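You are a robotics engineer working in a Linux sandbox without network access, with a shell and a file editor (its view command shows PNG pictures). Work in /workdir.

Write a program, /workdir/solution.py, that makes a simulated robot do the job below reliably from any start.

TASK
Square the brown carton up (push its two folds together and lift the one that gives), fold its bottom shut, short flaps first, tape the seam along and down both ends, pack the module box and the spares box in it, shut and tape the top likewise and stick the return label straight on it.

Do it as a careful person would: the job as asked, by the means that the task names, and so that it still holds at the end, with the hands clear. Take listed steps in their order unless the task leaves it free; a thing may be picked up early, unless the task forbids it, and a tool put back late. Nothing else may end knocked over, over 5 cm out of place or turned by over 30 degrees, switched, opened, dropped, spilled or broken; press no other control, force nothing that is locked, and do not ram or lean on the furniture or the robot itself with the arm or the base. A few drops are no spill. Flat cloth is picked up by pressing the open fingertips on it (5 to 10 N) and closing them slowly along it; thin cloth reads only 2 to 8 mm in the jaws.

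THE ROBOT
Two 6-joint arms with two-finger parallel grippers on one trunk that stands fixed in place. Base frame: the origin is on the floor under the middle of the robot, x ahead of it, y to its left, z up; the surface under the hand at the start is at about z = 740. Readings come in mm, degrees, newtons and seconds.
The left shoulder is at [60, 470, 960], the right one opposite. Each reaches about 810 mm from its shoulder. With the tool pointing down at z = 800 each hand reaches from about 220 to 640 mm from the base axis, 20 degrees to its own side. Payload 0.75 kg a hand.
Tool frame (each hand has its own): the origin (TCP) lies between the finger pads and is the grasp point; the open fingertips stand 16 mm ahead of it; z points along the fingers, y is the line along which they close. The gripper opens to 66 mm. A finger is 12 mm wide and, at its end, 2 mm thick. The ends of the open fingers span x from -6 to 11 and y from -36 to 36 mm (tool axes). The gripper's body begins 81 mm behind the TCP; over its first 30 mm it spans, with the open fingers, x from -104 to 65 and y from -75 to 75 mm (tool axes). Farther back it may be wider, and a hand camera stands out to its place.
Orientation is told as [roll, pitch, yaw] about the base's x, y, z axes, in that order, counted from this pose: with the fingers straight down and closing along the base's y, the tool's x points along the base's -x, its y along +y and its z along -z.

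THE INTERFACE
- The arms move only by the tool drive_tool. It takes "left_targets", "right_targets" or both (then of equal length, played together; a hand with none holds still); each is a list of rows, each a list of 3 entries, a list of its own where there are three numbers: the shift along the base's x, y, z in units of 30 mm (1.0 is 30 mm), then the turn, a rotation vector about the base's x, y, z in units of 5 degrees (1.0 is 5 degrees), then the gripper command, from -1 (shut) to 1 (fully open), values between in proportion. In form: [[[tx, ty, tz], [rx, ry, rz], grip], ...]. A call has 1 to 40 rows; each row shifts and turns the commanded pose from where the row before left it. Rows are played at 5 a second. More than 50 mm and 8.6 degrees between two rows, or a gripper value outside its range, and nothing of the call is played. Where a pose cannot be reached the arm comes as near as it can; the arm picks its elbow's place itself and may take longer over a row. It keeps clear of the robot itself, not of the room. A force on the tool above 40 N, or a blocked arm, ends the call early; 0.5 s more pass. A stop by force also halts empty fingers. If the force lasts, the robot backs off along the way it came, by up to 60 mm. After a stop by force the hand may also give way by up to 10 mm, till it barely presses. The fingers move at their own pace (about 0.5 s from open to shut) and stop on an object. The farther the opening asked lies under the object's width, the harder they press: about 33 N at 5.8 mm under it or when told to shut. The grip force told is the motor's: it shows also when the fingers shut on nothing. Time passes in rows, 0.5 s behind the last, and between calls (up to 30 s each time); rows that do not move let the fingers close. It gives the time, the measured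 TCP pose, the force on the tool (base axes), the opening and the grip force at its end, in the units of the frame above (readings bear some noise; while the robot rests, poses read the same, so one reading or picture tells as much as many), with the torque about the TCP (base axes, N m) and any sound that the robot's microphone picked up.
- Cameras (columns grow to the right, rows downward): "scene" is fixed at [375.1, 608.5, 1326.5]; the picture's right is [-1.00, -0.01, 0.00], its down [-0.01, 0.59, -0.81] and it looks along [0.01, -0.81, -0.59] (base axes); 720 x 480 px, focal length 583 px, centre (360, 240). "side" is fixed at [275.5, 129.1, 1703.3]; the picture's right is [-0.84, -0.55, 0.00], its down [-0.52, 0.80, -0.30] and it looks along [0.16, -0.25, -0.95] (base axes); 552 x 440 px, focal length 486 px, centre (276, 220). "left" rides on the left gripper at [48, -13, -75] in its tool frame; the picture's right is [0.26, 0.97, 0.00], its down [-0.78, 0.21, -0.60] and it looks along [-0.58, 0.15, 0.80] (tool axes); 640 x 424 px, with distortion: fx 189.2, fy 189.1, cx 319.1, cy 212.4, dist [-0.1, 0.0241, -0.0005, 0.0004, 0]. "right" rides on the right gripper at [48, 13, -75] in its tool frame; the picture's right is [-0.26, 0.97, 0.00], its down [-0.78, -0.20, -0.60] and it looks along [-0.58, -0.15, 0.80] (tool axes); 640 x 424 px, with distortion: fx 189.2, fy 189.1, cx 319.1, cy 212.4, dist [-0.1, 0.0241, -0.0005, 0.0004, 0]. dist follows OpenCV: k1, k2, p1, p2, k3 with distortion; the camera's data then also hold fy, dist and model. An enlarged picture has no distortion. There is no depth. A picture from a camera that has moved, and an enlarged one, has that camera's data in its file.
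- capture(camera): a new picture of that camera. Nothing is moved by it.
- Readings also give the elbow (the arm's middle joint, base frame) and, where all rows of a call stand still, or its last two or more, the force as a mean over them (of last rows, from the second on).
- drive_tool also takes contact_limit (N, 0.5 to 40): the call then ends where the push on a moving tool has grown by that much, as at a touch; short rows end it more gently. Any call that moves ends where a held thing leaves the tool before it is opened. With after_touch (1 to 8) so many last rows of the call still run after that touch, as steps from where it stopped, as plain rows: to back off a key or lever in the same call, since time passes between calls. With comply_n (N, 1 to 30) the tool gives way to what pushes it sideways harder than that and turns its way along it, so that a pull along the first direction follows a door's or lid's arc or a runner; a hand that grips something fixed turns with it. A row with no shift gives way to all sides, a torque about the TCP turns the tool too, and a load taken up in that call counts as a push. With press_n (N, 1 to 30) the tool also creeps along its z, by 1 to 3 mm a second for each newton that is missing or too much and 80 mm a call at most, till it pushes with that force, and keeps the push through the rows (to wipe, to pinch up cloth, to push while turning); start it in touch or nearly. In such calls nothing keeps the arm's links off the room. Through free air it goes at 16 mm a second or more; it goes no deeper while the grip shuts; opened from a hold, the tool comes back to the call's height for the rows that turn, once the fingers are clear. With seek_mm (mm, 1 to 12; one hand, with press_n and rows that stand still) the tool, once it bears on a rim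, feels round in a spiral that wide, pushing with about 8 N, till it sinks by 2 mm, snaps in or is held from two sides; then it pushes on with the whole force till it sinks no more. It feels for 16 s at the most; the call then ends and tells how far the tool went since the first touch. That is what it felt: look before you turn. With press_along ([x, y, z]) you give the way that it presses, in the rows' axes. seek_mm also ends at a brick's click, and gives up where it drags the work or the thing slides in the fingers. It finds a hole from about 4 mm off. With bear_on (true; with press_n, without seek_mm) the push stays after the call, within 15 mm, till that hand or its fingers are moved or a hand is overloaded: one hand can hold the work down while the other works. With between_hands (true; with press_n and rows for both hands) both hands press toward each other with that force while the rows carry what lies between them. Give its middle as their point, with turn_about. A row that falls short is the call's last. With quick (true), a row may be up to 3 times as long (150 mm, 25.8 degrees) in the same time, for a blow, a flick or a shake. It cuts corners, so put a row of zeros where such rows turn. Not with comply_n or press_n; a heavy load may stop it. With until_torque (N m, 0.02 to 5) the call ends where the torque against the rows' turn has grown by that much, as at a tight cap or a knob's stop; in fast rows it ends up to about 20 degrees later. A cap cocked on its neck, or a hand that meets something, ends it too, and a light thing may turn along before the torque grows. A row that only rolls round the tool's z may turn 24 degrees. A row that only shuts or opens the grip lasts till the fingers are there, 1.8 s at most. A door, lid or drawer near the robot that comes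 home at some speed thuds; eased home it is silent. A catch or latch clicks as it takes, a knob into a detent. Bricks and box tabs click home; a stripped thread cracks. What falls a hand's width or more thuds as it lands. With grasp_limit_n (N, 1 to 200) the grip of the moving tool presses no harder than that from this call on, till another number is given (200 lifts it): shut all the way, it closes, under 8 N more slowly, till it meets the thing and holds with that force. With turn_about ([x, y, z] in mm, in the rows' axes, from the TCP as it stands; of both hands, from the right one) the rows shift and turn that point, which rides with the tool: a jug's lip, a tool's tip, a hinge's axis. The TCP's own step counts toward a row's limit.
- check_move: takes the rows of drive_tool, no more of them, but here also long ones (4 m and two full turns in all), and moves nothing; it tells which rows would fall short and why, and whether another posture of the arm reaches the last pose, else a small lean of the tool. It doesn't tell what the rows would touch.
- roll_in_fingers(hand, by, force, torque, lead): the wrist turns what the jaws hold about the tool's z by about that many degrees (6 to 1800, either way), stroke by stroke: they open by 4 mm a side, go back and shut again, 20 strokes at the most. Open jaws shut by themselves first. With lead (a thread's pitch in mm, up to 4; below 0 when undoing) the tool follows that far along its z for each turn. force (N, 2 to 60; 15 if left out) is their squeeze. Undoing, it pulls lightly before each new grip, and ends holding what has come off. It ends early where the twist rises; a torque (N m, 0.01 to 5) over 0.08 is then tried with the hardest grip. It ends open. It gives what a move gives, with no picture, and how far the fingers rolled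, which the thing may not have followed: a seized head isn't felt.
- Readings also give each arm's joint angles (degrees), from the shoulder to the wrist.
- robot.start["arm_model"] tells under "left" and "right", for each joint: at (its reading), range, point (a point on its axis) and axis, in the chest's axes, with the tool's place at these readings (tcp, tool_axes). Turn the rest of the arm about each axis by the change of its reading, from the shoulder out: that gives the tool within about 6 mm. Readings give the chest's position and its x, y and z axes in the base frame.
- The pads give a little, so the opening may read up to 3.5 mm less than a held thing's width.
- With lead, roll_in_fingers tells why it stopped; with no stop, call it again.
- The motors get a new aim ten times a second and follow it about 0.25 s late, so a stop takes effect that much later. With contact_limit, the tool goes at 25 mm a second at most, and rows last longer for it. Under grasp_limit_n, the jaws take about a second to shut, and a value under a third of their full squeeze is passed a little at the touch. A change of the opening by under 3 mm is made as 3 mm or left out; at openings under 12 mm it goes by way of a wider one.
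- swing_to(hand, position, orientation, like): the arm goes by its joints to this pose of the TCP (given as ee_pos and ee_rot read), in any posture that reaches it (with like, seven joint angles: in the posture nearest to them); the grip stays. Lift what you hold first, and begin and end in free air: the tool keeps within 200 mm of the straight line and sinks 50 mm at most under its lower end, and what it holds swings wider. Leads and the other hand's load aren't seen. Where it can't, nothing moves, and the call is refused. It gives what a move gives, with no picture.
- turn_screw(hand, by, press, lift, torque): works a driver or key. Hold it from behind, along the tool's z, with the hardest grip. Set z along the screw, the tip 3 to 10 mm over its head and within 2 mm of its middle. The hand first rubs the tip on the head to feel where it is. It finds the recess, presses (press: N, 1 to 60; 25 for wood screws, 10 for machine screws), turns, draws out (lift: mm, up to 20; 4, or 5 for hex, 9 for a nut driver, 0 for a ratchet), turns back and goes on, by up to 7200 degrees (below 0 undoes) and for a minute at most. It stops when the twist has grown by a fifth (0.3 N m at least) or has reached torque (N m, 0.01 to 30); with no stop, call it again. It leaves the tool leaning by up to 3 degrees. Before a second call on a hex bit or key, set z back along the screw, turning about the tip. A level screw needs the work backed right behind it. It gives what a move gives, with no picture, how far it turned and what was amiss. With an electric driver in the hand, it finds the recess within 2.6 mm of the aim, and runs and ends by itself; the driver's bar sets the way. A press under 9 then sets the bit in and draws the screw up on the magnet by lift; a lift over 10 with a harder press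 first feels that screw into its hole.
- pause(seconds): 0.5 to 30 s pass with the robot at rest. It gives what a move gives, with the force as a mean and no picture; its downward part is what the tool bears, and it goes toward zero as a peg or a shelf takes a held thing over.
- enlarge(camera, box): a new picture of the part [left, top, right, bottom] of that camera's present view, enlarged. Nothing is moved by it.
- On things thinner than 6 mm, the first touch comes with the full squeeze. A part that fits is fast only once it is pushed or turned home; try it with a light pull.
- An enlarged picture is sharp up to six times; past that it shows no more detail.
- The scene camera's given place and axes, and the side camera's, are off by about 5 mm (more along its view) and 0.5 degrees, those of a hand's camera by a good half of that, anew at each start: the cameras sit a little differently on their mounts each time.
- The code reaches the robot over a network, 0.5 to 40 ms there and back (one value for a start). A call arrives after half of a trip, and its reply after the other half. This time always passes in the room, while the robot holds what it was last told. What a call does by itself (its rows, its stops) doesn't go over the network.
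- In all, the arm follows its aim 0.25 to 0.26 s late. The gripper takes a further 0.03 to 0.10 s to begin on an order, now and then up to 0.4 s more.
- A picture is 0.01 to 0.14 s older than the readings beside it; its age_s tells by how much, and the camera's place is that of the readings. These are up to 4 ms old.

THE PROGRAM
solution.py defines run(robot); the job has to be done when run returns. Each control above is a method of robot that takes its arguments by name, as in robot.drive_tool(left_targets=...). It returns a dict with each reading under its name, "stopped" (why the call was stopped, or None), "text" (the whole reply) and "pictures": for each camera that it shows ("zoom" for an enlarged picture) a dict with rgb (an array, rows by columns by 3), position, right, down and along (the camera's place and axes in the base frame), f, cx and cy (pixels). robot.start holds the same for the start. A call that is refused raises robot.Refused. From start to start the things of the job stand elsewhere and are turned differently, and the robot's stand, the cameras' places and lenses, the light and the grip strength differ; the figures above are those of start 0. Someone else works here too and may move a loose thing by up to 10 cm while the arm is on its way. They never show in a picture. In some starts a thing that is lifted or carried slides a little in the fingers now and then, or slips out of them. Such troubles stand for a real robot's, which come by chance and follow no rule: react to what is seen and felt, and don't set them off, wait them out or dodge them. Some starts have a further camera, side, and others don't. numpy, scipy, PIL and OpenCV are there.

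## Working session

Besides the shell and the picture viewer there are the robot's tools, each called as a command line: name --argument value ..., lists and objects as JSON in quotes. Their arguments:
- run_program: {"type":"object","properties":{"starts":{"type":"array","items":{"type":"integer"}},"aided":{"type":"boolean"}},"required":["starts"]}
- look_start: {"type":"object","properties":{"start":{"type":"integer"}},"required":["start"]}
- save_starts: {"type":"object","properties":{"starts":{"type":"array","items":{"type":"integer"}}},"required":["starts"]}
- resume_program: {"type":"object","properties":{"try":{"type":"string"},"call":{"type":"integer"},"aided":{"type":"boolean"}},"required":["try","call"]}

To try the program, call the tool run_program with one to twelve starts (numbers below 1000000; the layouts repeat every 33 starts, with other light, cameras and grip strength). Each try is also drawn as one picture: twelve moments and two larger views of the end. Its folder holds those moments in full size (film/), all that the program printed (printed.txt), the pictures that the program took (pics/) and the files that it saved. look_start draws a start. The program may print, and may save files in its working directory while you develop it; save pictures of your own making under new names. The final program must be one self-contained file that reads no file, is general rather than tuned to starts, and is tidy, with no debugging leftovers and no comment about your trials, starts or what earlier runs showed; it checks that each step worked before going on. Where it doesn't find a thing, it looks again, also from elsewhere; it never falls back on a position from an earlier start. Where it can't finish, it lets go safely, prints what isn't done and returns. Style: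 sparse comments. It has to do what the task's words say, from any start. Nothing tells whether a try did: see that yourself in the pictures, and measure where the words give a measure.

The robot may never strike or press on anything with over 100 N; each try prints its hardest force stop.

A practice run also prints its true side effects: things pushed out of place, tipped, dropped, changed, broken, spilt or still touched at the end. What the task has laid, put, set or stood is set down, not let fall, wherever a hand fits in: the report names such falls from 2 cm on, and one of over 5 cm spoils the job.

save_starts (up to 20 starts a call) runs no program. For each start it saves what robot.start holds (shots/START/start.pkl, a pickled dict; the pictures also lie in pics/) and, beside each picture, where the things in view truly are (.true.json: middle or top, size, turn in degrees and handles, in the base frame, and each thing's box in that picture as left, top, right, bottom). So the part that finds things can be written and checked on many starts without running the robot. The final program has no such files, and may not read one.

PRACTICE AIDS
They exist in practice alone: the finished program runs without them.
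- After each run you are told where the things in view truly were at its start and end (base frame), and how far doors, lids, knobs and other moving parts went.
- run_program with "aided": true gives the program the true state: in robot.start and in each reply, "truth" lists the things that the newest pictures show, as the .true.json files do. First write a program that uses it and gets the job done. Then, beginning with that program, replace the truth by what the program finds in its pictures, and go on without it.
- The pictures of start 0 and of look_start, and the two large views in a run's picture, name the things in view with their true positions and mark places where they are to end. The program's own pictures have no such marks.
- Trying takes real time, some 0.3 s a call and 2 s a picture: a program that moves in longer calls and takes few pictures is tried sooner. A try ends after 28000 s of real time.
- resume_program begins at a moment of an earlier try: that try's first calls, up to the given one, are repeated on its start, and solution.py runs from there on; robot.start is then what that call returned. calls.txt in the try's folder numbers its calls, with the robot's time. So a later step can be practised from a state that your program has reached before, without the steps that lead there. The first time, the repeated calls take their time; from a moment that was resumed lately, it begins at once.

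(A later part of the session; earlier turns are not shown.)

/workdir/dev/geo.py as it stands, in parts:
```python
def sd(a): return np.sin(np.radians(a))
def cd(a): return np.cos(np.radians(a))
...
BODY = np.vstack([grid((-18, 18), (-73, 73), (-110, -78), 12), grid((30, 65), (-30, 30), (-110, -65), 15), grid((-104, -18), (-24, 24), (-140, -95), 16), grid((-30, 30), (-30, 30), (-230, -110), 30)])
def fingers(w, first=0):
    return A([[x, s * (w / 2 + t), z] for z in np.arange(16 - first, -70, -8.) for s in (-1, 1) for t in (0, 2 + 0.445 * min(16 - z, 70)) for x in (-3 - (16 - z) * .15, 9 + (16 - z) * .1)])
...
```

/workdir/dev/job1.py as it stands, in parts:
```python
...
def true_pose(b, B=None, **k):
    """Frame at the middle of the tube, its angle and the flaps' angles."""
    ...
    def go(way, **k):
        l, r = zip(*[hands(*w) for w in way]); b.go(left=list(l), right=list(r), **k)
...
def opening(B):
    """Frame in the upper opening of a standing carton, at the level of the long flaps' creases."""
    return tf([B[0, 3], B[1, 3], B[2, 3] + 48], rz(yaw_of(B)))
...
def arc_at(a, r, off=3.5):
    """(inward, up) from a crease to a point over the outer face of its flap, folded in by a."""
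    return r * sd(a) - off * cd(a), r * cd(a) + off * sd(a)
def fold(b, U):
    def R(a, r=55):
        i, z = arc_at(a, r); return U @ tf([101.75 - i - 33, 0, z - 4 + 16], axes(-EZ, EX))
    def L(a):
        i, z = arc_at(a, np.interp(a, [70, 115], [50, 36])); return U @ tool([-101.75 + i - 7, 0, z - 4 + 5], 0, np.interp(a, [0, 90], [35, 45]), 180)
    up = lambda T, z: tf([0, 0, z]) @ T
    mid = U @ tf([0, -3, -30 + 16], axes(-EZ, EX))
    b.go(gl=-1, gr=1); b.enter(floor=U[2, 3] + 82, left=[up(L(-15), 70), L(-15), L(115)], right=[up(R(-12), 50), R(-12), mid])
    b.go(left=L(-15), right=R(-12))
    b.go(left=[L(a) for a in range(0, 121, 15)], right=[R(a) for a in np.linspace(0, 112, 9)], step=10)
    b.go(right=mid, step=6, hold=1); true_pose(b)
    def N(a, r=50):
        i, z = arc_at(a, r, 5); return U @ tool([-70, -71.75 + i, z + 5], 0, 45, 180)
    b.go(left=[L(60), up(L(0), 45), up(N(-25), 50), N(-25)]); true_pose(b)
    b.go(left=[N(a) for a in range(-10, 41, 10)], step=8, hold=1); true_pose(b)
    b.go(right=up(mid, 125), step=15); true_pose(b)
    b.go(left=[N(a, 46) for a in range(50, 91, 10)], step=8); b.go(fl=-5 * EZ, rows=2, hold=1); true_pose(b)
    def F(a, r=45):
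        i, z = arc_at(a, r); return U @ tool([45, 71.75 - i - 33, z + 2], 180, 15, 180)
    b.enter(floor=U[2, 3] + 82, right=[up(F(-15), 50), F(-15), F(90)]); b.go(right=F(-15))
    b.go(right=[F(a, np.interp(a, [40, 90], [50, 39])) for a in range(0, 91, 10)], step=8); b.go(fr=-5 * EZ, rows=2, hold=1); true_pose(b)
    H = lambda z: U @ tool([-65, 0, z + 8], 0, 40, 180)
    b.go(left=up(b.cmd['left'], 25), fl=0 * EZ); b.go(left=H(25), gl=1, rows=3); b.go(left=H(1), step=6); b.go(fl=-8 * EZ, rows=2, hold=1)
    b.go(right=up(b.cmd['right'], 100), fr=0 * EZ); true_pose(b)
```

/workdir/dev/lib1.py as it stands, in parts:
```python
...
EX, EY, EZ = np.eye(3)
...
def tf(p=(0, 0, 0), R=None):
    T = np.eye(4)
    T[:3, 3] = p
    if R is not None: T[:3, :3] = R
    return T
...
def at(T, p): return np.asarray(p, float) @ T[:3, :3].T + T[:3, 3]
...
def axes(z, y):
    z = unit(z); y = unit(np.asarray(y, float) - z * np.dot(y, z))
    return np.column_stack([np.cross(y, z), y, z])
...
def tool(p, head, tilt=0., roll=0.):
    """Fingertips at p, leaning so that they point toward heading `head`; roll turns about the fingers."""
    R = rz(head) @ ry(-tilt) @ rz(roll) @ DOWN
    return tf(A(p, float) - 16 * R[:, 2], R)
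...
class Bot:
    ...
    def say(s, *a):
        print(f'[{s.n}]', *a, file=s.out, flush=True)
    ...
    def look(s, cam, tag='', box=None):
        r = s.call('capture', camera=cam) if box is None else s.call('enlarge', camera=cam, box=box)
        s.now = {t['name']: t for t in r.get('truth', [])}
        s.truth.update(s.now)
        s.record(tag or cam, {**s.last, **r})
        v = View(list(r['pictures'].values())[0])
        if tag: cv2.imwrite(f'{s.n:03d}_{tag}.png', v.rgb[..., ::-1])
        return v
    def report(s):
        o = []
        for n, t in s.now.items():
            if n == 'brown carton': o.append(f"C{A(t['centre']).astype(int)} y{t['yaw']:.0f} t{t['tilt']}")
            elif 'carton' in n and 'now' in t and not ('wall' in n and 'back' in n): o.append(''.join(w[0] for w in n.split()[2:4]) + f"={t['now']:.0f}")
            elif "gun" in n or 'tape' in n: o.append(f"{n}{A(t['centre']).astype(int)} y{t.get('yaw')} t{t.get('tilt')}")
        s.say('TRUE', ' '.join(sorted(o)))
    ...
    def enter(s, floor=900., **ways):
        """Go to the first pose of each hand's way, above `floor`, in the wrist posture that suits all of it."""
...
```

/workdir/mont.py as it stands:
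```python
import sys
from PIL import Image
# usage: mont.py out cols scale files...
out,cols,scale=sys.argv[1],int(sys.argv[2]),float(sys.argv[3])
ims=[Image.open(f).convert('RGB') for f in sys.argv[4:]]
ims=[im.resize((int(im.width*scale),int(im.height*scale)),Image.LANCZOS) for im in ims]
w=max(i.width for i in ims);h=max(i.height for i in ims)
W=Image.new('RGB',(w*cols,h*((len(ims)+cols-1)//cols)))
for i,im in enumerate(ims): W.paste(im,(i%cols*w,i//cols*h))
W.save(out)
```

View /workdir/start0/pics/000_scene.png

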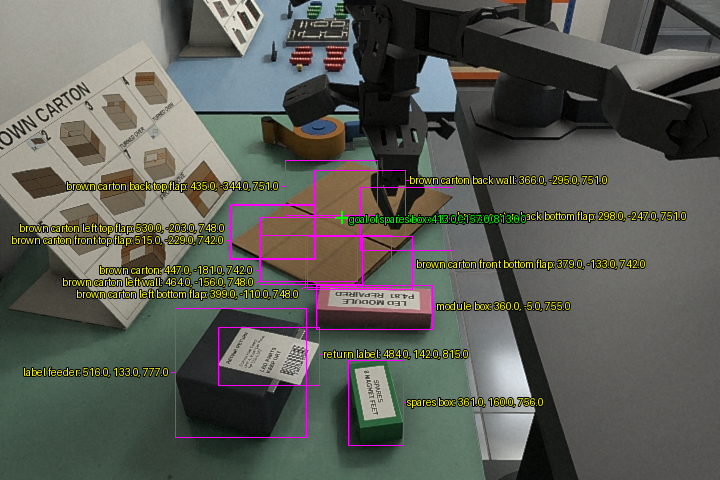

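```bash
cd /workdir/dev; cat t_b.py t_g.py t_g2.py see.sh resume.py dry.py build.sh; ls ../runs; ls ../runs/047* ../runs/047*/film; cat ../runs/047*/log.txt | tail -30
```

```text
def main(b):
    B, a, f = true_pose(b); fold(b, opening(B))

def main(b):
    G = tf([513, -564, 769], rz(6))
    b.go(left=tool([330, 250, 980], -20))
    H = pick_gun(b, G)
    Tg = lambda p, lean: gun_pose(p, 90, lean) @ inv(H)
    for T in (Tg([360, -350, 830], 0), Tg([360, -350, 765], 40), Tg([360, -150, 765], 10)): b.say(ik('right', T), margin('right', T))
    T = Tg([360, -330, 830], 10)
    b.go(right=[tf([0, 0, 60]) @ b.cmd['right'], T], left=eye([360, -300, 830], 330, -100, 65), turn=5)
    b.look('left', 'g'); b.report(); gun_in_hand(b)
    b.snap('g', 'side'); gun_in_hand(b)

def main(b):
    b.look('left'); H = gun_in_hand(b)
    P = lambda s, z: A([365 - s, -131, z])
    Tg = lambda s, z, lean: gun_pose(P(s, z), 180, lean) @ inv(H)
    def see(s):
        zoom(b, 'left', P(s, 760), 70, 'g'); H = gun_in_hand(b); b.say('roller', at(b.pose('right') @ H, ROLLER).round(1), [n for n in b.now if 'carton' not in n])
    b.go(left=eye(P(10, 760), 230, -90, 50), gl=1)
    b.swing('right', Tg(0, 850, 20), True)
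    b.go(right=Tg(0, 790, 50)); b.settle('right')
    b.go(right=Tg(0, 762, 50), step=5); see(20)
    b.go(right=Tg(0, 762, 58), fr=[0, 0, -8], rows=4, hold=2); see(20)
    b.go(right=Tg(20, 762, 50), step=3); see(20)
    b.go(right=Tg(45, 762, 30), step=5); see(20)
    b.go(right=Tg(-20, 762, 20), step=5); see(0)
    b.go(right=Tg(-30, 795, 20), fr=[0, 0, 0], step=10); see(0)
#!/bin/bash
# usage: see.sh [cols] [scale] [glob] : log + montage of the newest run
d=$(ls -d /workdir/runs/* | tail -1); echo $d; cut -c1-260 $d/log.txt | tail -${TAIL:-60}
ls $d/${3:-[0-9]*_*.png} >/dev/null 2>&1 && python3 /workdir/mont.py /tmp/m.png ${1:-3} ${2:-0.7} $d/${3:-[0-9]*_*.png}
# usage: resume.py run call  -> writes state.py
import sys,pickle,base64,numpy as np
run,n=sys.argv[1],int(sys.argv[2])
L=pickle.load(open(f'/workdir/runs/{run}/log.pkl','rb'))
e=[e for e in L if e['n']<=n][-1]; st=dict(e['state']); st['n']=n
start=int(run.split('start')[1])
d=pickle.load(open(f'/workdir/shots/{start}/start.pkl','rb'))
fx={c:{k:(v if k!='rgb' else v.shape) for k,v in p.items()} for c,p in d['pictures'].items()}
open('/workdir/dev/state.py','w').write(f"\nimport base64\nSTATE = pickle.loads(base64.b64decode({base64.b64encode(pickle.dumps(st))!r}))\nSTATE['fixed'] = {{c: View({{**p, 'rgb': np.zeros(p['rgb'], np.uint8)}}) for c, p in pickle.loads(base64.b64decode({base64.b64encode(pickle.dumps(fx))!r})).items()}}\n")
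# usage: dry.py run call : dry run of solution.py from that moment (reach and joint limits only)
import sys,pickle,os,traceback
os.makedirs('/tmp/dry',exist_ok=True); os.chdir('/tmp/dry')
g={}; exec(open('/workdir/solution.py').read(),g); globals().update(g)
if sys.argv[1].isdigit():
    start=pickle.load(open(f'/workdir/shots/{sys.argv[1]}/start.pkl','rb')); truth={}
    import glob
    for f in glob.glob(f'/workdir/shots/{sys.argv[1]}/pics/*.true.json'): truth.update({t['name']:t for t in json.load(open(f))['things']})
else:
    L=[e for e in pickle.load(open(f'/workdir/runs/{sys.argv[1]}/log.pkl','rb')) if e['n']<=int(sys.argv[2])]
    start=dict(L[-1]['r']); truth={}
    for e in L: truth.update({t['name']:t for t in e['r'].get('truth',[])})
    start['pictures']=pickle.load(open(f"/workdir/shots/{sys.argv[1].split('start')[1]}/start.pkl",'rb'))['pictures']
class R: pass
r=R(); r.start=start
def call(s,name,**k):
    s.n+=1; o=dict(s.last); o['stopped']=None; o['truth']=list(truth.values())
    for h in HANDS:
        q=s.q[h]-s.dq[h]; T=fk(h,q)
        o[h+'_ee_pos']=T[:3,3]; o[h+'_ee_rot']=Rot.from_matrix(T[:3,:3]@DOWN).as_euler('xyz',degrees=True); o[h+'_joint angles']=np.insert(q,2,0)
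        o[h+'_gripper_width']=33*(1+s.grip[h])
    o['pictures']={'x':start['pictures']['scene']}
    s.last=o; return o
Bot.call=call; Bot.save=lambda s:None
n=[0]
def say(s,*a):
    if str(a[0]) in('LIMIT','swing','HIT','BRANCH') and n[0]<12: n[0]+=1; print(f'[{s.n}]',*a)
Bot.say=say
try: g['run'](r); print('dry ok')
except Exception as e: print(''.join(traceback.format_exc().splitlines(True)[3:]))
#!/bin/bash
cd /workdir/dev; cat "$@" > /workdir/solution.py; python3 -m py_compile /workdir/solution.py
003_start6
004_start1
005_start28
006_start27
006_start28
007_start28
008_start28
009_start28
010_start28
011_start28
012_start28
013_start28
014_start27
014_start28
015_start28
016_start28
017_start28
018_start28
019_start28
020_start28
021_start28
022_start28
023_start28
024_start28
025_start28
026_start28
027_start28
028_start28
029_start28
030_start28
031_start28
032_start28
033_start28
034_start28
035_start28
036_start28
037_start28
038_start28
039_start28
040_start28
041_start28
042_start28
043_start28
044_start28
045_start28
046_start28
047_start28
../runs/047_start28:
050_a.png
057_a.png
059_a.png
061_a.png
063_a.png
066_a.png
072_a.png
078_a.png
calls.txt
film
film.png
log.pkl
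log.txt
pics
printed.txt
solution.py

../runs/047_start28/film:
00_76s.png
01_86s.png
02_86s.png
03_92s.png
04_100s.png
05_106s.png
06_106s.png
07_114s.png
08_120s.png
09_127s.png
10_127s.png
11_132s.png
[57] TRUE C[309 -89 859] y-89 t90 bb=-2 bt=0 fb=-1 ft=2 lb=100 lt=0 lw=88 rb=114 rt=-0 rw=88
[57] B [380. -91. 859.] X [ 0.02 -1.   -0.  ] Y [ 0.  0. -1.] 87.5 res 0.9
[58] l [282 -28 956] e[-2 -0 1] 1d F[ 2 -0 4] w0.0
[59] TRUE C[309 -88 859] y-89 t90 bb=-2 bt=0 fb=-1 ft=2 lb=101 lt=0 lw=88 rb=113 rt=-0 rw=88
[59] B [380. -90. 859.] X [ 0.01 -1.    0.  ] Y [ 0. -0. -1.] 87.6 res 0.7
[60] l [330 -31 956] e[-8 -3 3] 1d F[-12 12  2] w0.0
[61] TRUE C[319 -89 859] y-93 t90 bb=-1 bt=2 fb=22 ft=1 lb=98 lt=0 lw=90 rb=113 rt=-0 rw=90
[61] B [390. -93. 859.] X [-0.05 -1.   -0.  ] Y [-0.  0. -1.] 89.9 res 0.8
[62] r [378 -95 995] e[-0 2 -7] 1d F[ 0 -0 -6] w66.0
[63] TRUE C[332 -84 859] y-100 t90 bb=-1 bt=2 fb=8 ft=1 lb=60 lt=0 lw=91 rb=77 rt=-0 rw=91
[63] B [403. -95. 859.] X [-0.17 -0.99 -0.  ] Y [ 0.  0. -1.] 91.1 res 0.7
[64] l [357 -29 917] e[ 1 -1 0] 1d F[-0 -1 3] w0.0
[65] l [355 -25 908] e[-1 2 -9] 1d F[ 0 -1 3] w0.0
[66] TRUE C[353 -77 859] y-107 t90 bb=-1 bt=2 fb=7 ft=1 lb=60 lt=0 lw=90 rb=70 rw=90
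[66] B [422. -97. 859.] X [-0.29 -0.96 -0.  ] Y [-0.  0. -1.] 90.5 res 0.7
[66] swing right 38 [ 36.  21.  71.  12.  80. 125.]
[67] r [ 405 -121 997] e[ 1 2 -3] 1d F[10 10 2] w66.0
[68] r [ 435 -140 999] e[-1 3 -3] 1d F[9 7 2] w66.0
[69] r [ 436 -140 955] e[0 2 4] 1d F[1 1 5] w66.0
[70] r [ 383 -141 918] e[1 2 6] 1d F[2 1 8] w65.8
[71] r [ 381 -142 910] e[-0 0 -2] 1d F[ 0 -2 4] w66.0
[72] TRUE C[343 -74 859] y-115 t90 bb=-1 bt=1 fb=4 ft=1 lb=59 lt=0 lw=89 rb=88 rt=-0 rw=89
[72] B [ 408. -105.  859.] X [-0.42 -0.91 -0.  ] Y [ 0. -0. -1.] 89.1 res 0.5
[73] l [357 -27 935] e[ 1 0 -7] 1d F[ 1 -2 -5] w0.0
[74] l [380 -33 943] e[-1 -1 3] 0d F[-9 10 -0] w65.5
[75] l [382 -32 916] e[0 1 0] 1d F[ 0 -2 3] w65.5
[76] l [378 -26 900] e[ -4  7 -16] 2d F[-1 1 3] w65.5
[77] r [ 381 -139 1009] e[-1 4 -3] 1d F[ 0 2 -6] w66.0
[78] TRUE C[386 -63 859] y-140 t90 bb=-1 fb=6 ft=0 lb=58 lt=0 lw=91 rb=71 rt=-0 rw=91
[78] B [ 433. -117.  859.] X [-0.76 -0.65  0.  ] Y [-0. -0. -1.] 90.7 res 0.8
```

```bash
cd /workdir/dev; python3 - <<'E'
s=open('job1.py').read()
i=s.index('def fold(b, U):')
s=s[:i]+'''up = lambda T, z: tf([0, 0, z]) @ T
def apart(Tl, Tr, wl=0, wr=66):
    from scipy.spatial import cKDTree
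    return cKDTree(at(Tl, np.vstack([BODY, fingers(wl)]))).query(at(Tr, np.vstack([BODY, fingers(wr)])))[0].min()
def fold(b, U):
    ex, ey = U[:3, 0], U[:3, 1]
    def R(a, r=55):
        i, z = arc_at(a, r); return U @ tf([101.75 - i - 33, 30, z - 4 + 16], axes(-EZ, EX))
    def L(a):
        i, z = arc_at(a, np.interp(a, [70, 115], [50, 36])); return U @ tool([-101.75 + i - 7, 0, z - 4 + 5], 0, np.interp(a, [0, 90], [35, 45]), 180)
    mid = U @ tf([0, 36, -28 + 16], axes(-EZ, EX))
    b.go(gl=-1, gr=1); b.enter(floor=U[2, 3] + 82, left=[up(L(-15), 70), L(-15), L(115)], right=[up(R(-12), 50), R(-12), mid])
    b.go(left=L(-15), right=R(-12))
    b.go(left=[L(a) for a in range(0, 121, 15)], right=[R(a) for a in np.linspace(0, 112, 9)], step=10)
    b.go(right=mid, step=6, hold=1); B, _, _ = true_pose(b); U = opening(B)
    def N(a):
        i, z = arc_at(a, np.interp(a, [0, 90], [62, 42]), 3); return U @ tool([-10, -71.75 + i, z], 90, np.interp(a, [0, 90], [60, 50]), 180)
    b.go(left=[L(60), up(L(0), 45)]); b.enter(floor=U[2, 3] + 20, left=[tf(-40 * ex) @ N(-35), N(-20), N(45), N(90)])
    b.say('HIT', [round(apart(N(a), mid)) for a in (0, 30, 60, 90)])
    b.go(left=N(-15), hold=1); true_pose(b)
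    for a0 in (0, 30, 60):
        a = a0 + 30
        b.go(left=[N(a) for a in range(a0, a0 + 31, 10)], fl=3 * (ey * cd(a) - EZ * sd(a)), step=8, hold=1); true_pose(b)
    b.go(fl=-8 * EZ, rows=2, hold=1); true_pose(b)
    b.go(right=up(mid, 125), step=15); B, _, _ = true_pose(b); U = opening(B)
    def F(a):
        i, z = arc_at(a, np.interp(a, [0, 90], [60, 39])); return U @ tool([45, 71.75 - i - 33, z + 2], 180, 15, 180)
    b.enter(floor=U[2, 3] + 82, right=[up(F(-15), 50), F(-15), F(90)]); b.go(right=F(-15))
    b.say('HIT', [round(apart(N(90), F(a))) for a in (0, 30, 60, 90)])
    b.go(right=[F(a) for a in range(0, 91, 10)], step=8); b.go(fr=-8 * EZ, rows=2, hold=1); true_pose(b)
    H = lambda z: U @ tool([-55, 0, z + 6], 0, 35, 180)
    b.go(left=up(b.cmd['left'], 25), fl=0 * EZ); b.enter(floor=U[2, 3] + 15, left=[H(25), H(0)]); b.go(gl=1, rows=3); b.go(left=H(0), step=6); b.go(fl=-8 * EZ, rows=2, hold=1)
    b.go(right=up(b.cmd['right'], 100), fr=0 * EZ); true_pose(b)
'''
open('job1.py','w').write(s)
E
python3 resume.py 044_start28 49; ./build.sh lib1.py state.py geo.py job1.py t_b.py; python3 dry.py 044_start28 49
```

```text
[51] swing left 37 [ 45.  19.  75.  27.  62. 127.]
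[51] swing right 34 [  39.   19.   71.    0.   90. -140.]
[58] swing left 17 [ 87.  38.  70. 118. -79. 105.]
[60] HIT [12, 5, 4, 4]
[72] swing right 38 [ 36.  22.  67.  12.  83. 125.]
[75] HIT [44, 26, 25, 20]
[79] swing left 36 [ 50.  33.  70.  28.  52. 128.]
dry ok
```

```bash
cd /workdir/dev; sed -i 's/z - 4 + 16\], axes(-EZ, EX))/z - 4 + 16], axes(-EZ, -EX))/; s/-28 + 16\], axes(-EZ, EX))/-28 + 16], axes(-EZ, -EX))/' job1.py; ./build.sh lib1.py state.py geo.py job1.py t_b.py; python3 dry.py 044_start28 49
```

```text
[51] swing left 37 [ 45.  19.  75.  27.  62. 127.]
[51] swing right 34 [39. 19. 71.  0. 90. 40.]
[58] swing left 17 [ 87.  38.  70. 118. -79. 105.]
[60] HIT [41, 14, 12, 23]
[72] swing right 38 [ 36.  22.  67.  12.  83. 125.]
[74] HIT [44, 26, 25, 20]
[78] swing left 36 [ 50.  33.  70.  28.  52. 128.]
dry ok
```

resume_program --try "044_start28" --call 49 --aided true

```text
start 28: the program crashed; ended at 96 s after 9 calls; force stops 0; side effects: rc carton is still touched; rc carton back is still touched; rc carton left bottom is still touched; rc carton back bottom is still touched; rc carton front bottom is still touched; picture: runs/048_start28/film.png
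truly, at the start (base frame, mm): brown carton middle [359.0, -160.0, 742.0], turned -90.0 degrees; module box middle [288.0, 29.0, 755.0], turned 1.0 degrees; brown carton inside top [317.0, -160.0, 813.0], turned -90.0 degrees; spares box middle [296.0, 159.0, 756.0], turned -97.0 degrees; return label middle [446.0, 105.0, 815.0], turned -68.0 degrees; label feeder middle [477.0, 117.0, 777.0], turned -68.0 degrees; brown carton back wall middle [358.0, -300.0, 751.0], turned to 178.0 degrees (shut 90.0, open 0.0); brown carton left wall middle [359.0, -130.0, 748.0], turned to 2.0 degrees (shut 90.0, open 0.0); brown carton back bottom flap middle [274.0, -300.0, 751.0], turned to 0.0 degrees (shut 90.0, open 0.0); brown carton back top flap middle [442.0, -301.0, 751.0], turned to 0.0 degrees (shut 90.0, open 0.0); brown carton right wall middle [358.0, -330.0, 744.0], turned to 2.0 degrees (shut 90.0, open 0.0); brown carton front bottom flap middle [275.0, -160.0, 742.0], turned to 0.0 degrees (shut 90.0, open 0.0); brown carton left bottom flap middle [279.0, -130.0, 748.0], turned to 0.0 degrees (shut 90.0, open 0.0); power socket middle [325.0, 310.0, 749.0], turned 3.0 degrees; guide pin middle [390.0, 310.0, 753.0], turned -87.0 degrees; brown carton front top flap middle [443.0, -161.0, 742.0], turned to 0.0 degrees (shut 90.0, open 0.0)
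truly, at the end (base frame, mm): brown carton middle [355.0, -111.0, 859.0], turned -15.0 degrees; module box middle [283.0, 52.0, 755.0], turned -6.0 degrees; brown carton inside top [373.0, -42.0, 901.0], turned -15.0 degrees; spares box middle [296.0, 159.0, 756.0], turned -97.0 degrees; return label middle [446.0, 105.0, 815.0], turned -68.0 degrees; brown carton left bottom flap middle [323.0, -57.0, 939.0], turned to 1.1 degrees (shut 90.0, open 0.0); brown carton front bottom flap middle [355.0, -111.0, 943.0], turned to -0.2 degrees (shut 90.0, open 0.0); brown carton left wall middle [323.0, -57.0, 859.0], turned to 35.9 degrees (shut 90.0, open 0.0); brown carton back wall middle [486.0, -57.0, 859.0], turned to 144.1 degrees (shut 90.0, open 0.0); brown carton back bottom flap middle [488.0, -51.0, 942.0], turned to -9.7 degrees (shut 90.0, open 0.0); brown carton right bottom flap middle [518.0, -110.0, 939.0], turned to 1.3 degrees (shut 90.0, open 0.0); brown carton right wall middle [518.0, -111.0, 859.0], turned to 35.9 degrees (shut 90.0, open 0.0); brown carton front top flap middle [354.0, -112.0, 775.0], turned to -2.5 degrees (shut 90.0, open 0.0); brown carton back top flap middle [486.0, -59.0, 775.0], turned to 3.6 degrees (shut 90.0, open 0.0); brown carton left top flap middle [323.0, -57.0, 779.0], turned to 1.0 degrees (shut 90.0, open 0.0); brown carton right top flap middle [518.0, -112.0, 779.0], turned to -1.3 degrees (shut 90.0, open 0.0)
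truly, parts that move: brown carton back wall turns from 90 (shut) to 0 (open) degrees: 178 at the start, 96.8 to 178 on the way, 144.1 at the end; brown carton left wall turns from 90 (shut) to 0 (open) degrees: 2 at the start, 2 to 83.2 on the way, 35.9 at the end; brown carton back bottom flap turns from 90 (shut) to 0 (open) degrees: 0 at the start, -9.7 to 0 on the way, -9.7 at the end; brown carton back top flap turns from 90 (shut) to 0 (open) degrees: 0 at the start, 0 to 4.3 on the way, 3.6 at the end; brown carton right wall turns from 90 (shut) to 0 (open) degrees: 2 at the start, 2 to 83.2 on the way, 35.9 at the end; brown carton front bottom flap turns from 90 (shut) to 0 (open) degrees: 0 at the start, -0.2 to 0.5 on the way, -0.2 at the end; brown carton left bottom flap turns from 90 (shut) to 0 (open) degrees: 0 at the start, 0 to 1.1 on the way, 1.1 at the end; brown carton front top flap turns from 90 (shut) to 0 (open) degrees: 0 at the start, -2.5 to 0.2 on the way, -2.5 at the end
Traceback (most recent call last):
  File "solution.py", line 261, in run
    try: main(b)
         ~~~~^^^
  File "solution.py", line 479, in main
    B, a, f = true_pose(b); fold(b, opening(B))
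                            ~~~~^^^^^^^^^^^^^^^
  File "solution.py", line 462, in fold
    b.go(left=[L(60), up(L(0), 45)]); b.enter(floor=U[2, 3] + 20, left=[tf(-40 * ex) @ N(-35), N(-20), N(45), N(90)])
                                      ~~~~~~~^^^^^^^^^^^^^^^^^^^^^^^^^^^^^^^^^^^^^^^^^^^^^^^^^^^^^^^^^^^^^^^^^^^^^^^^
  File "solution.py", line 240, in enter
    if m < -90: raise ValueError(f'{h} cannot reach {[tip(T).round() for T in way if ik(h, T) is None][:1]}')
                ^^^^^^^^^^^^^^^^^^^^^^^^^^^^^^^^^^^^^^^^^^^^^^^^^^^^^^^^^^^^^^^^^^^^^^^^^^^^^^^^^^^^^^^^^^^^^
ValueError: left cannot reach [array([ 378., -143.,  956.])]
```

```bash
cd /workdir/dev; ./see.sh 4 0.55 | grep -v "\] B "
```

```text
/workdir/runs/048_start28
[50] TRUE C[310 -89 859] y-90 t90 bb=0 bt=0 fb=0 lb=0 lw=83 rb=-0 rt=-0 rw=83
[51] l [329 202 980] e[-1 2 -0] 0d F[ 3 -2 -2] w0.0 | r [ 453 -101 1007] e[ 2 2 -0] 1d F[6 6 3] w66.0
[51] swing left 37 [ 45.  19.  75.  27.  62. 127.]
[51] swing right 34 [39. 19. 71.  0. 90. 40.]
[52] l [ 377  48 1019] e[2 1 0] 0d F[-8 7 -4] w0.0 | r [ 412 -177 1003] e[ 1 4 -3] 1d F[12 9 3] w66.0
[53] l [ 383  29 1026] e[1 1 1] 1d F[-9 8 -3] w0.0 | r [ 412 -178 1003] e[ 0 4 -3] 1d F[12 9 3] w66.0
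[54] l [383 28 956] e[1 1 1] 1d F[0 0 4] w0.0 | r [ 411 -178 958] e[-0 3 2] 1d F[1 1 4] w66.0
[55] l [383 -24 899] e[ 1 -3 6] 1d F[ 2 -1 8] w0.0 | r [ 413 -111 890] e[1 3 4] 1d F[ 6 5 10] w66.0
[56] r [420 -97 890] e[ 3 1 11] 2d F[-12 -13  9] w66.0
[57] TRUE C[ 354 -109  859] y-17 t90 bb=-4 bt=4 fb=0 ft=-2 lb=1 lt=1 lw=38 rb=1 rt=-1 rw=38
[57] LIMIT left [371. -42. 913.] [ 59.  25.  92.  -5.  20. 187.]
[57] LIMIT left [369. -45. 916.] [ 62.  26.  90. -19.  23. 206.]
[57] LIMIT left [367. -48. 919.] [ 64.  26.  88. -28.  27. 220.]
[57] LIMIT left [365. -51. 923.] [ 66.  27.  85. -34.  32. 230.]
[57] LIMIT left [363. -53. 926.] [ 68.  29.  82. -37.  38. 238.]
[57] LIMIT left [360. -56. 929.] [ 69.  31.  78. -39.  44. 244.]
[57] LIMIT left [358. -59. 933.] [ 71.  33.  74. -40.  50. 248.]
[57] LIMIT left [355. -61. 936.] [ 72.  36.  68. -41.  57. 252.]
[57] LIMIT left [341. -57. 958.] [ 73.  33.  67. -37.  61. 249.]
[57] LIMIT left [327. -53. 981.] [ 74.  31.  65. -34.  65. 246.]
[57] LIMIT left [ 312.  -48. 1003.] [ 75.  30.  62. -31.  70. 244.]
[58] l [385 -28 900] e[ 72  21 -103] 41d F[ 1 6 -6] w0.0 left hand out of reach, approached as far as the arm can: row 6 (row 6: joint 6 at its end (1 is at the shoulder); short by 4.0 mm and 3.0 degrees)
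```

```bash
cd /workdir/runs/048_start28; ls film; cat calls.txt | tail -12; python3 /workdir/mont.py /tmp/m.png 3 0.6 film/0[3-9]*.png film/1[01]*.png
```

```text
00_76s.png
01_76s.png
02_86s.png
03_86s.png
04_86s.png
05_86s.png
06_92s.png
07_92s.png
08_92s.png
09_92s.png
10_96s.png
11_96s.png
47 74.2 s drive_tool
48 76.4 s drive_tool
49 76.4 s enlarge
50 76.5 s enlarge
51 78.0 s drive_tool
52 85.8 s drive_tool
53 87.2 s drive_tool
54 88.3 s drive_tool
55 92.4 s drive_tool
56 94.0 s drive_tool
57 94.0 s enlarge
58 95.8 s drive_tool
```

View /tmp/m.png

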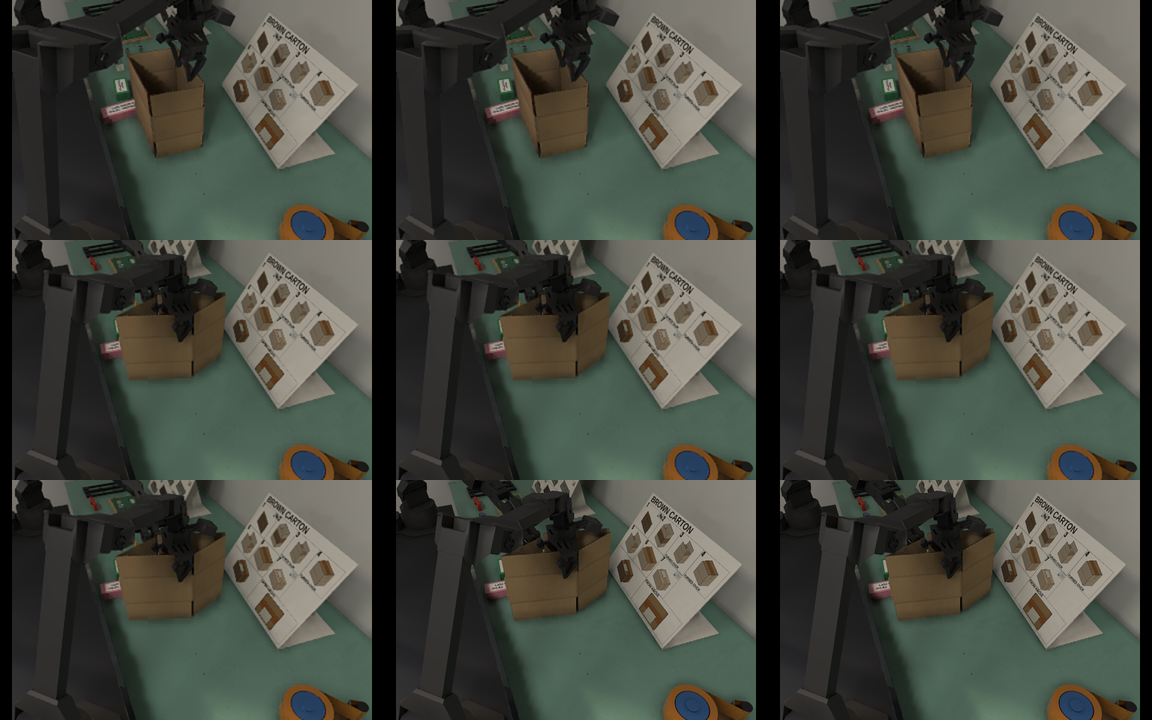

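```bash
cd /workdir/dev; cat > t_c.py <<'E'
def main(b):
    B, a, f = true_pose(b); U = opening(B)
    def R(a, r=55):
        i, z = arc_at(a, r); return U @ tf([101.75 - i - 33, 30, z - 4 + 16], axes(-EZ, -EX))
    def L(a):
        i, z = arc_at(a, np.interp(a, [70, 115], [50, 36])); return U @ tool([-101.75 + i - 7, 0, z - 4 + 5], 0, np.interp(a, [0, 90], [35, 45]), 180)
    b.go(gl=-1, gr=1); b.enter(floor=U[2, 3] + 82, left=[up(L(-15), 70), L(-15), L(115)], right=[up(R(-12), 50), R(-12)])
    b.go(left=L(-15), right=R(-12)); true_pose(b)
    for a in range(0, 50, 8):
        b.go(left=L(a), right=R(a), step=10); true_pose(b, size=180)
E
./build.sh lib1.py state.py geo.py job1.py t_c.py
```

```text
(no output)
```

resume_program --try "044_start28" --call 49 --aided true

```text
start 28: the program ran to its end; ended at 94 s after 20 calls; force stops 0; side effects: rc carton right bottom is still touched; rc carton left bottom is still touched; rc carton back bottom is still touched; picture: runs/049_start28/film.png
truly, at the start (base frame, mm): brown carton middle [359.0, -160.0, 742.0], turned -90.0 degrees; module box middle [288.0, 29.0, 755.0], turned 1.0 degrees; brown carton inside top [317.0, -160.0, 813.0], turned -90.0 degrees; spares box middle [296.0, 159.0, 756.0], turned -97.0 degrees; return label middle [446.0, 105.0, 815.0], turned -68.0 degrees; label feeder middle [477.0, 117.0, 777.0], turned -68.0 degrees; brown carton back wall middle [358.0, -300.0, 751.0], turned to 178.0 degrees (shut 90.0, open 0.0); brown carton left wall middle [359.0, -130.0, 748.0], turned to 2.0 degrees (shut 90.0, open 0.0); brown carton back bottom flap middle [274.0, -300.0, 751.0], turned to 0.0 degrees (shut 90.0, open 0.0); brown carton back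 top flap middle [442.0, -301.0, 751.0], turned to 0.0 degrees (shut 90.0, open 0.0); brown carton right wall middle [358.0, -330.0, 744.0], turned to 2.0 degrees (shut 90.0, open 0.0); brown carton front bottom flap middle [275.0, -160.0, 742.0], turned to 0.0 degrees (shut 90.0, open 0.0); brown carton left bottom flap middle [279.0, -130.0, 748.0], turned to 0.0 degrees (shut 90.0, open 0.0); power socket middle [325.0, 310.0, 749.0], turned 3.0 degrees; guide pin middle [390.0, 310.0, 753.0], turned -87.0 degrees; brown carton front top flap middle [443.0, -161.0, 742.0], turned to 0.0 degrees (shut 90.0, open 0.0)
truly, at the end (base frame, mm): brown carton middle [301.0, -56.0, 862.0], turned -65.0 degrees; module box middle [284.0, 59.0, 755.0], turned -9.0 degrees; brown carton inside top [367.0, -26.0, 902.0], turned -65.0 degrees; spares box middle [296.0, 159.0, 756.0], turned -97.0 degrees; return label middle [446.0, 105.0, 815.0], turned -68.0 degrees; brown carton right bottom flap middle [413.0, -167.0, 940.0], turned to 9.7 degrees (shut 90.0, open 0.0); brown carton back bottom flap middle [440.0, -104.0, 942.0], turned to -5.9 degrees (shut 90.0, open 0.0); brown carton left bottom flap middle [328.0, 10.0, 940.0], turned to 3.5 degrees (shut 90.0, open 0.0); brown carton right wall middle [409.0, -174.0, 860.0], turned to 43.6 degrees (shut 90.0, open 0.0); brown carton front bottom flap middle [303.0, -55.0, 946.0], turned to -0.6 degrees (shut 90.0, open 0.0); brown carton back wall middle [435.0, -106.0, 859.0], turned to 136.4 degrees (shut 90.0, open 0.0); brown carton left wall middle [327.0, 11.0, 860.0], turned to 43.6 degrees (shut 90.0, open 0.0); brown carton right top flap middle [407.0, -175.0, 780.0], turned to -0.0 degrees (shut 90.0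, open 0.0); brown carton back top flap middle [432.0, -107.0, 775.0], turned to 0.2 degrees (shut 90.0, open 0.0); brown carton left top flap middle [325.0, 10.0, 780.0], turned to 0.6 degrees (shut 90.0, open 0.0); brown carton front top flap middle [299.0, -57.0, 778.0], turned to 0.0 degrees (shut 90.0, open 0.0)
truly, parts that move: brown carton back wall turns from 90 (shut) to 0 (open) degrees: 178 at the start, 96.7 to 178 on the way, 136.4 at the end; brown carton left wall turns from 90 (shut) to 0 (open) degrees: 2 at the start, 2 to 83.3 on the way, 43.6 at the end; brown carton back bottom flap turns from 90 (shut) to 0 (open) degrees: 0 at the start, -5.9 to 0 on the way, -5.9 at the end; brown carton back top flap turns from 90 (shut) to 0 (open) degrees: 0 at the start, 0 to 0.2 on the way, 0.2 at the end; brown carton right wall turns from 90 (shut) to 0 (open) degrees: 2 at the start, 2 to 83.3 on the way, 43.6 at the end; brown carton front bottom flap turns from 90 (shut) to 0 (open) degrees: 0 at the start, -0.6 to 0 on the way, -0.6 at the end; brown carton left bottom flap turns from 90 (shut) to 0 (open) degrees: 0 at the start, 0 to 3.5 on the way, 3.5 at the end; brown carton front top flap turns from 90 (shut) to 0 (open) degrees: 0 at the start, 0 to 0 on the way, 0 at the end
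```

```bash
cd /workdir/dev; ./see.sh 3 0.7 | tail -24
```

```text
[54] l [382 28 957] e[-0 0 2] 0d F[0 0 4] w0.0 | r [ 410 -178 958] e[-1 3 2] 1d F[1 1 4] w66.0
[55] TRUE C[310 -89 859] y-90 t90 bb=0 bt=0 fb=0 lb=0 lt=0 lw=83 rb=-0 rt=-0 rw=83
[55] B [382. -98. 859.] X [-0. -1.  0.] Y [ 0. -0. -1.] 83.2 res 0.8
[56] l [383 15 959] e[1 1 1] 0d F[-8 8 -2] w0.0 | r [ 413 -169 959] e[1 0 1] 1d F[-9 -8 -3] w66.0
[57] TRUE C[311 -89 859] y-90 t90 bb=0 bt=0 fb=0 ft=0 lb=0 lt=0 lw=83 rb=1 rt=-0 rw=83
[57] B [382. -96. 859.] X [ 0. -1.  0.] Y [-0. -0. -1.] 83.3 res 0.6
[58] l [385 11 959] e[3 4 1] 0d F[-7 9 -0] w0.0 | r [ 414 -161 959] e[2 1 1] 1d F[-10 -10 -4] w66.0
[59] TRUE C[294 -96 859] y-80 t90 bb=0 bt=0 fb=0 lb=3 lt=0 lw=80 rb=3 rt=-0 rw=80
[59] B [366. -95. 859.] X [ 0.17 -0.99 -0.  ] Y [ 0.  0. -1.] 80.4 res 0.4
[60] l [384  5 959] e[2 4 2] 1d F[-8 9 -1] w0.0 | r [ 414 -155 959] e[ 3 -0 2] 1d F[ -9 -10 -3] w66.0
[61] TRUE C[277 -95 859] y-70 t90 bb=-0 bt=0 fb=0 lb=3 lt=0 lw=70 rb=4 rt=-0 rw=70
[61] B [349. -94. 859.] X [ 0.35 -0.94 -0.  ] Y [ 0.  0. -1.] 69.8 res 0.7
[62] l [387  0 958] e[5 6 3] 1d F[-8 12 3] w0.0 | r [ 416 -152 958] e[ 4 -5 3] 1d F[ -9 -12 -1] w66.0
[63] TRUE C[280 -85 859] y-70 t90 bb=-1 bt=0 fb=0 lb=3 lt=0 lw=64 rb=6 rt=-0 rw=64
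[63] B [352. -90. 859.] X [ 0.35 -0.94 -0.  ] Y [ 0.  0. -1.] 64.3 res 0.5
[64] l [390 -4 957] e[9 8 5] 1d F[-8 14 3] w0.0 | r [ 420 -149 956] e[ 8 -9 5] 2d F[ -8 -14  0] w66.0
[65] TRUE C[284 -84 860] y-69 t90 bb=-3 bt=0 fb=0 ft=0 lb=3 lt=0 lw=62 rb=10 rt=-0 rw=62
[65] B [355. -92. 859.] X [ 0.37 -0.93  0.  ] Y [-0.01 -0.   -1.  ] 61.5 res 0.7
[66] l [393 -8 955] e[11 10 7] 1d F[-8 14 4] w0.0 | r [ 421 -145 953] e[ 9 -11  5] 2d F[ -8 -13  2] w66.0
[67] TRUE C[290 -70 860] y-68 t91 bb=-5 bt=0 fb=0 ft=0 lb=3 lt=0 lw=53 rb=11 rt=-0 rw=53
[67] B [360. -86. 860.] X [ 0.38 -0.92  0.  ] Y [-0.01 -0.   -1.  ] 53.4 res 0.6
[68] l [396 -14 953] e[15 10 9] 2d F[-4 10 6] w0.0 | r [ 422 -139 948] e[ 10 -11  6] 2d F[ -9 -14  2] w66.0
[69] TRUE C[301 -56 862] y-65 t92 bb=-6 bt=0 fb=-1 ft=0 lb=4 lt=1 lw=44 rb=10 rt=-0 rw=44
[69] B [368. -81. 860.] X [ 0.42 -0.91 -0.  ] Y [-0.03 -0.01 -1.  ] 43.6 res 0.5
```

```bash
cd /workdir/dev; cat > t_f.py <<'E'
def main(b):
    b.go(right=tool([359, -330, 800], 90, 10, 90), left=tool([340, -70, 820], -90, 30, 180), gr=-1, gl=-1)
    b.go(right=tool([359, -330, 752], 90, 10, 90), step=8); b.go(fr=-20 * EZ, rows=3)
    for x, roll, g in ((359, 180, -1), (285, 180, -1), (359, 180, 0), (359, 90, -1), (285, 90, -1)):
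        P = lambda y, z: tool([x, y, z], -90, 30, roll)
        b.enter(floor=780, left=[P(-75, 800), P(-75, 750), P(-130, 750)]); b.go(gl=g, rows=3)
        for z, f in ((765, 0), (751, 10)):
            b.go(left=P(-130, 765)); b.go(left=P(-130, z), step=5); b.go(fl=-f * EZ, rows=3, hold=1)
            b.say('--', x, roll, g, f)
            b.go(left=P(-80, z), step=8, hold=2)
            b.go(left=P(-80, 790), fl=0 * EZ)
    b.look('side'); b.report()
E
./build.sh lib1.py geo.py job1.py t_f.py; python3 dry.py 28
```

```text
[0] LIMIT right [ 358. -323.  816.] [ 20.  10. 126.  15.  42. 177.]
[0] LIMIT right [ 359. -326.  808.] [ 19.  11. 127.  15.  40. 182.]
[0] LIMIT right [ 359. -330.  800.] [ 19.  12. 127.  15.  38. 187.]
[1] LIMIT right [ 359. -330.  792.] [ 19.  13. 128.  16.  37. 186.]
[1] LIMIT right [ 359. -330.  784.] [ 19.  15. 128.  17.  35. 186.]
[1] LIMIT right [ 359. -330.  776.] [ 19.  16. 128.  17.  34. 185.]
[1] LIMIT right [ 359. -330.  768.] [ 19.  17. 128.  18.  32. 184.]
[1] LIMIT right [ 359. -330.  760.] [ 19.  19. 128.  19.  31. 183.]
[1] LIMIT right [ 359. -330.  752.] [ 19.  20. 128.  19.  30. 182.]
[2] LIMIT right [ 359. -330.  752.] [ 19.  20. 128.  19.  30. 182.]
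[2] LIMIT right [ 359. -330.  752.] [ 19.  20. 128.  19.  30. 182.]
[2] LIMIT right [ 359. -330.  752.] [ 19.  20. 128.  19.  30. 182.]
dry ok
```

run_program --starts '[28]' --aided true

```text
start 28: the program ran to its end; ended at 105 s after 68 calls; force stops 0; side effects: rc carton back is still touched; picture: runs/050_start28/film.png
truly, at the start (base frame, mm): brown carton middle [359.0, -160.0, 742.0], turned -90.0 degrees; module box middle [288.0, 29.0, 755.0], turned 1.0 degrees; brown carton inside top [317.0, -160.0, 813.0], turned -90.0 degrees; spares box middle [296.0, 159.0, 756.0], turned -97.0 degrees; return label middle [446.0, 105.0, 815.0], turned -68.0 degrees; label feeder middle [477.0, 117.0, 777.0], turned -68.0 degrees; brown carton back wall middle [358.0, -300.0, 751.0], turned to 178.0 degrees (shut 90.0, open 0.0); brown carton left wall middle [359.0, -130.0, 748.0], turned to 2.0 degrees (shut 90.0, open 0.0); brown carton back bottom flap middle [274.0, -300.0, 751.0], turned to 0.0 degrees (shut 90.0, open 0.0); brown carton back top flap middle [442.0, -301.0, 751.0], turned to 0.0 degrees (shut 90.0, open 0.0); brown carton right wall middle [358.0, -330.0, 744.0], turned to 2.0 degrees (shut 90.0, open 0.0); brown carton front bottom flap middle [275.0, -160.0, 742.0], turned to 0.0 degrees (shut 90.0, open 0.0); brown carton left bottom flap middle [279.0, -130.0, 748.0], turned to 0.0 degrees (shut 90.0, open 0.0); power socket middle [325.0, 310.0, 749.0], turned 3.0 degrees; guide pin middle [390.0, 310.0, 753.0], turned -87.0 degrees; brown carton front top flap middle [443.0, -161.0, 742.0], turned to 0.0 degrees (shut 90.0, open 0.0)
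truly, at the end (base frame, mm): brown carton middle [359.0, -161.0, 745.0], turned -91.0 degrees; module box middle [288.0, 29.0, 755.0], turned 1.0 degrees; brown carton inside top [317.0, -162.0, 816.0], turned -91.0 degrees; spares box middle [296.0, 159.0, 756.0], turned -97.0 degrees; return label middle [446.0, 105.0, 815.0], turned -68.0 degrees; brown carton right wall middle [357.0, -331.0, 742.0], turned to 2.0 degrees (shut 90.0, open 0.0); brown carton back wall middle [358.0, -301.0, 749.0], turned to 178.0 degrees (shut 90.0, open 0.0); brown carton right bottom flap middle [277.0, -329.0, 742.0], turned to -0.0 degrees (shut 90.0, open 0.0); brown carton back bottom flap middle [274.0, -299.0, 749.0], turned to 0.0 degrees (shut 90.0, open 0.0); brown carton right top flap middle [437.0, -332.0, 742.0], turned to -0.0 degrees (shut 90.0, open 0.0); brown carton back top flap middle [441.0, -302.0, 749.0], turned to 0.0 degrees (shut 90.0, open 0.0); brown carton left top flap middle [440.0, -132.0, 752.0], turned to 0.0 degrees (shut 90.0, open 0.0); brown carton front bottom flap middle [276.0, -159.0, 745.0], turned to -0.0 degrees (shut 90.0, open 0.0); brown carton front top flap middle [443.0, -162.0, 745.0], turned to -0.0 degrees (shut 90.0, open 0.0); brown carton left wall middle [360.0, -131.0, 752.0], turned to 2.0 degrees (shut 90.0, open 0.0); brown carton left bottom flap middle [280.0, -130.0, 752.0], turned to 0.0 degrees (shut 90.0, open 0.0)
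truly, parts that move: brown carton back wall turns from 90 (shut) to 0 (open) degrees: 178 at the start, 178 to 178 on the way, 178 at the end; brown carton left wall turns from 90 (shut) to 0 (open) degrees: 2 at the start, 2 to 2 on the way, 2 at the end; brown carton back bottom flap turns from 90 (shut) to 0 (open) degrees: 0 at the start, 0 to 0 on the way, 0 at the end; brown carton back top flap turns from 90 (shut) to 0 (open) degrees: 0 at the start, 0 to 0 on the way, 0 at the end; brown carton right wall turns from 90 (shut) to 0 (open) degrees: 2 at the start, 2 to 2 on the way, 2 at the end; brown carton front bottom flap turns from 90 (shut) to 0 (open) degrees: 0 at the start, 0 to 0 on the way, -0 at the end; brown carton left bottom flap turns from 90 (shut) to 0 (open) degrees: 0 at the start, 0 to 0 on the way, 0 at the end; brown carton front top flap turns from 90 (shut) to 0 (open) degrees: 0 at the start, 0 to 0 on the way, -0 at the end
```

```bash
cd /workdir/dev; TAIL=200 ./see.sh | grep -B1 -A1 -e "--" -e TRUE | grep -v '^--$'
```

```text
[10] l [ 438 -178 851] e[ 79 -48 86] 157d F[ 4 -6 -12] w0.0
[10] -- 359 180 -1 0
[11] l [ 436 -176 854] e[ 77 -96 89] 157d F[ 5 -7 -12] w0.0 left hand out of reach, approached as far as the arm can: row 1 (row 1: the arm can't take that pose from this posture; short by 6.0 mm and 0.0 degree
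[15] l [ 422 -215 802] e[ 63 -85 51] 156d F[ 5 -19 -9] w0.0
[15] -- 359 180 -1 10
[16] l [ 428 -170 814] e[ 69 -90 63] 157d F[ 1 -9 -12] w0.0 left hand out of reach, approached as far as the arm can: row 7 (row 7: the arm can't take that pose from this posture; short by 6.0 mm and 0.0 degree
[22] l [ 363 -232 866] e[ 78 -102 101] 157d F[-1 10 6] w0.0
[22] -- 285 180 -1 0
[23] l [ 361 -183 856] e[ 76 -103  91] 157d F[ 6 -12 -9] w0.0
[27] l [ 358 -221 823] e[ 73 -91 72] 156d F[ 1 -5 -5] w0.0
[27] -- 285 180 -1 10
[28] l [ 355 -172 824] e[ 70 -92 73] 156d F[ 5 -11 -10] w0.0
[34] l [ 432 -230 864] e[ 73 -100  99] 157d F[-6 17 4] w33.0
[34] -- 359 180 0 0
[35] l [ 436 -178 851] e[ 77 -98 86] 157d F[ 2 -10 -12] w33.0
[39] l [ 421 -215 808] e[ 62 -85 57] 156d F[ 7 -24 -10] w33.0
[39] -- 359 180 0 10
[40] l [ 428 -169 820] e[ 69 -89 69] 156d F[ 1 -11 -12] w33.0 left hand out of reach, approached as far as the arm can: row 7 (row 7: the arm can't take that pose from this posture; short by 5.0 mm and 0.0 degree
[46] l [ 438 -233 872] e[ 79 -103 107] 124d F[-6 19 4] w0.0
[46] -- 359 90 -1 0
[47] l [ 438 -180 854] e[ 79 -100  89] 124d F[ 9 -19 -8] w0.0
[51] l [ 430 -220 813] e[ 71 -90 62] 124d F[ 6 -23 -7] w0.0
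[51] -- 359 90 -1 10
[52] l [ 431 -169 820] e[ 72 -89 69] 124d F[ 6 -17 -8] w0.0
[60] l [ 481 -171 928] e[196 -41 163] 165d F[-18 18  9] w0.0
[60] -- 285 90 -1 0
[61] l [ 479 -117 893] e[194 -37 128] 166d F[ 16 -14 -6] w0.0
[65] l [ 471 -158 852] e[186 -28 101] 166d F[ 19 -18 -8] w0.0
[65] -- 285 90 -1 10
[66] l [ 475 -106 860] e[190 -26 109] 166d F[ 14 -14 -8] w0.0
[67] l [ 483 -115 913] e[198 -35 123] 167d F[ 4 -2 -7] w0.0
[68] TRUE C[ 359 -161  745] y-91 t2 bb=0 bt=0 fb=-0 ft=-0 lb=0 lt=0 lw=2 rb=-0 rt=-0 rw=2
```

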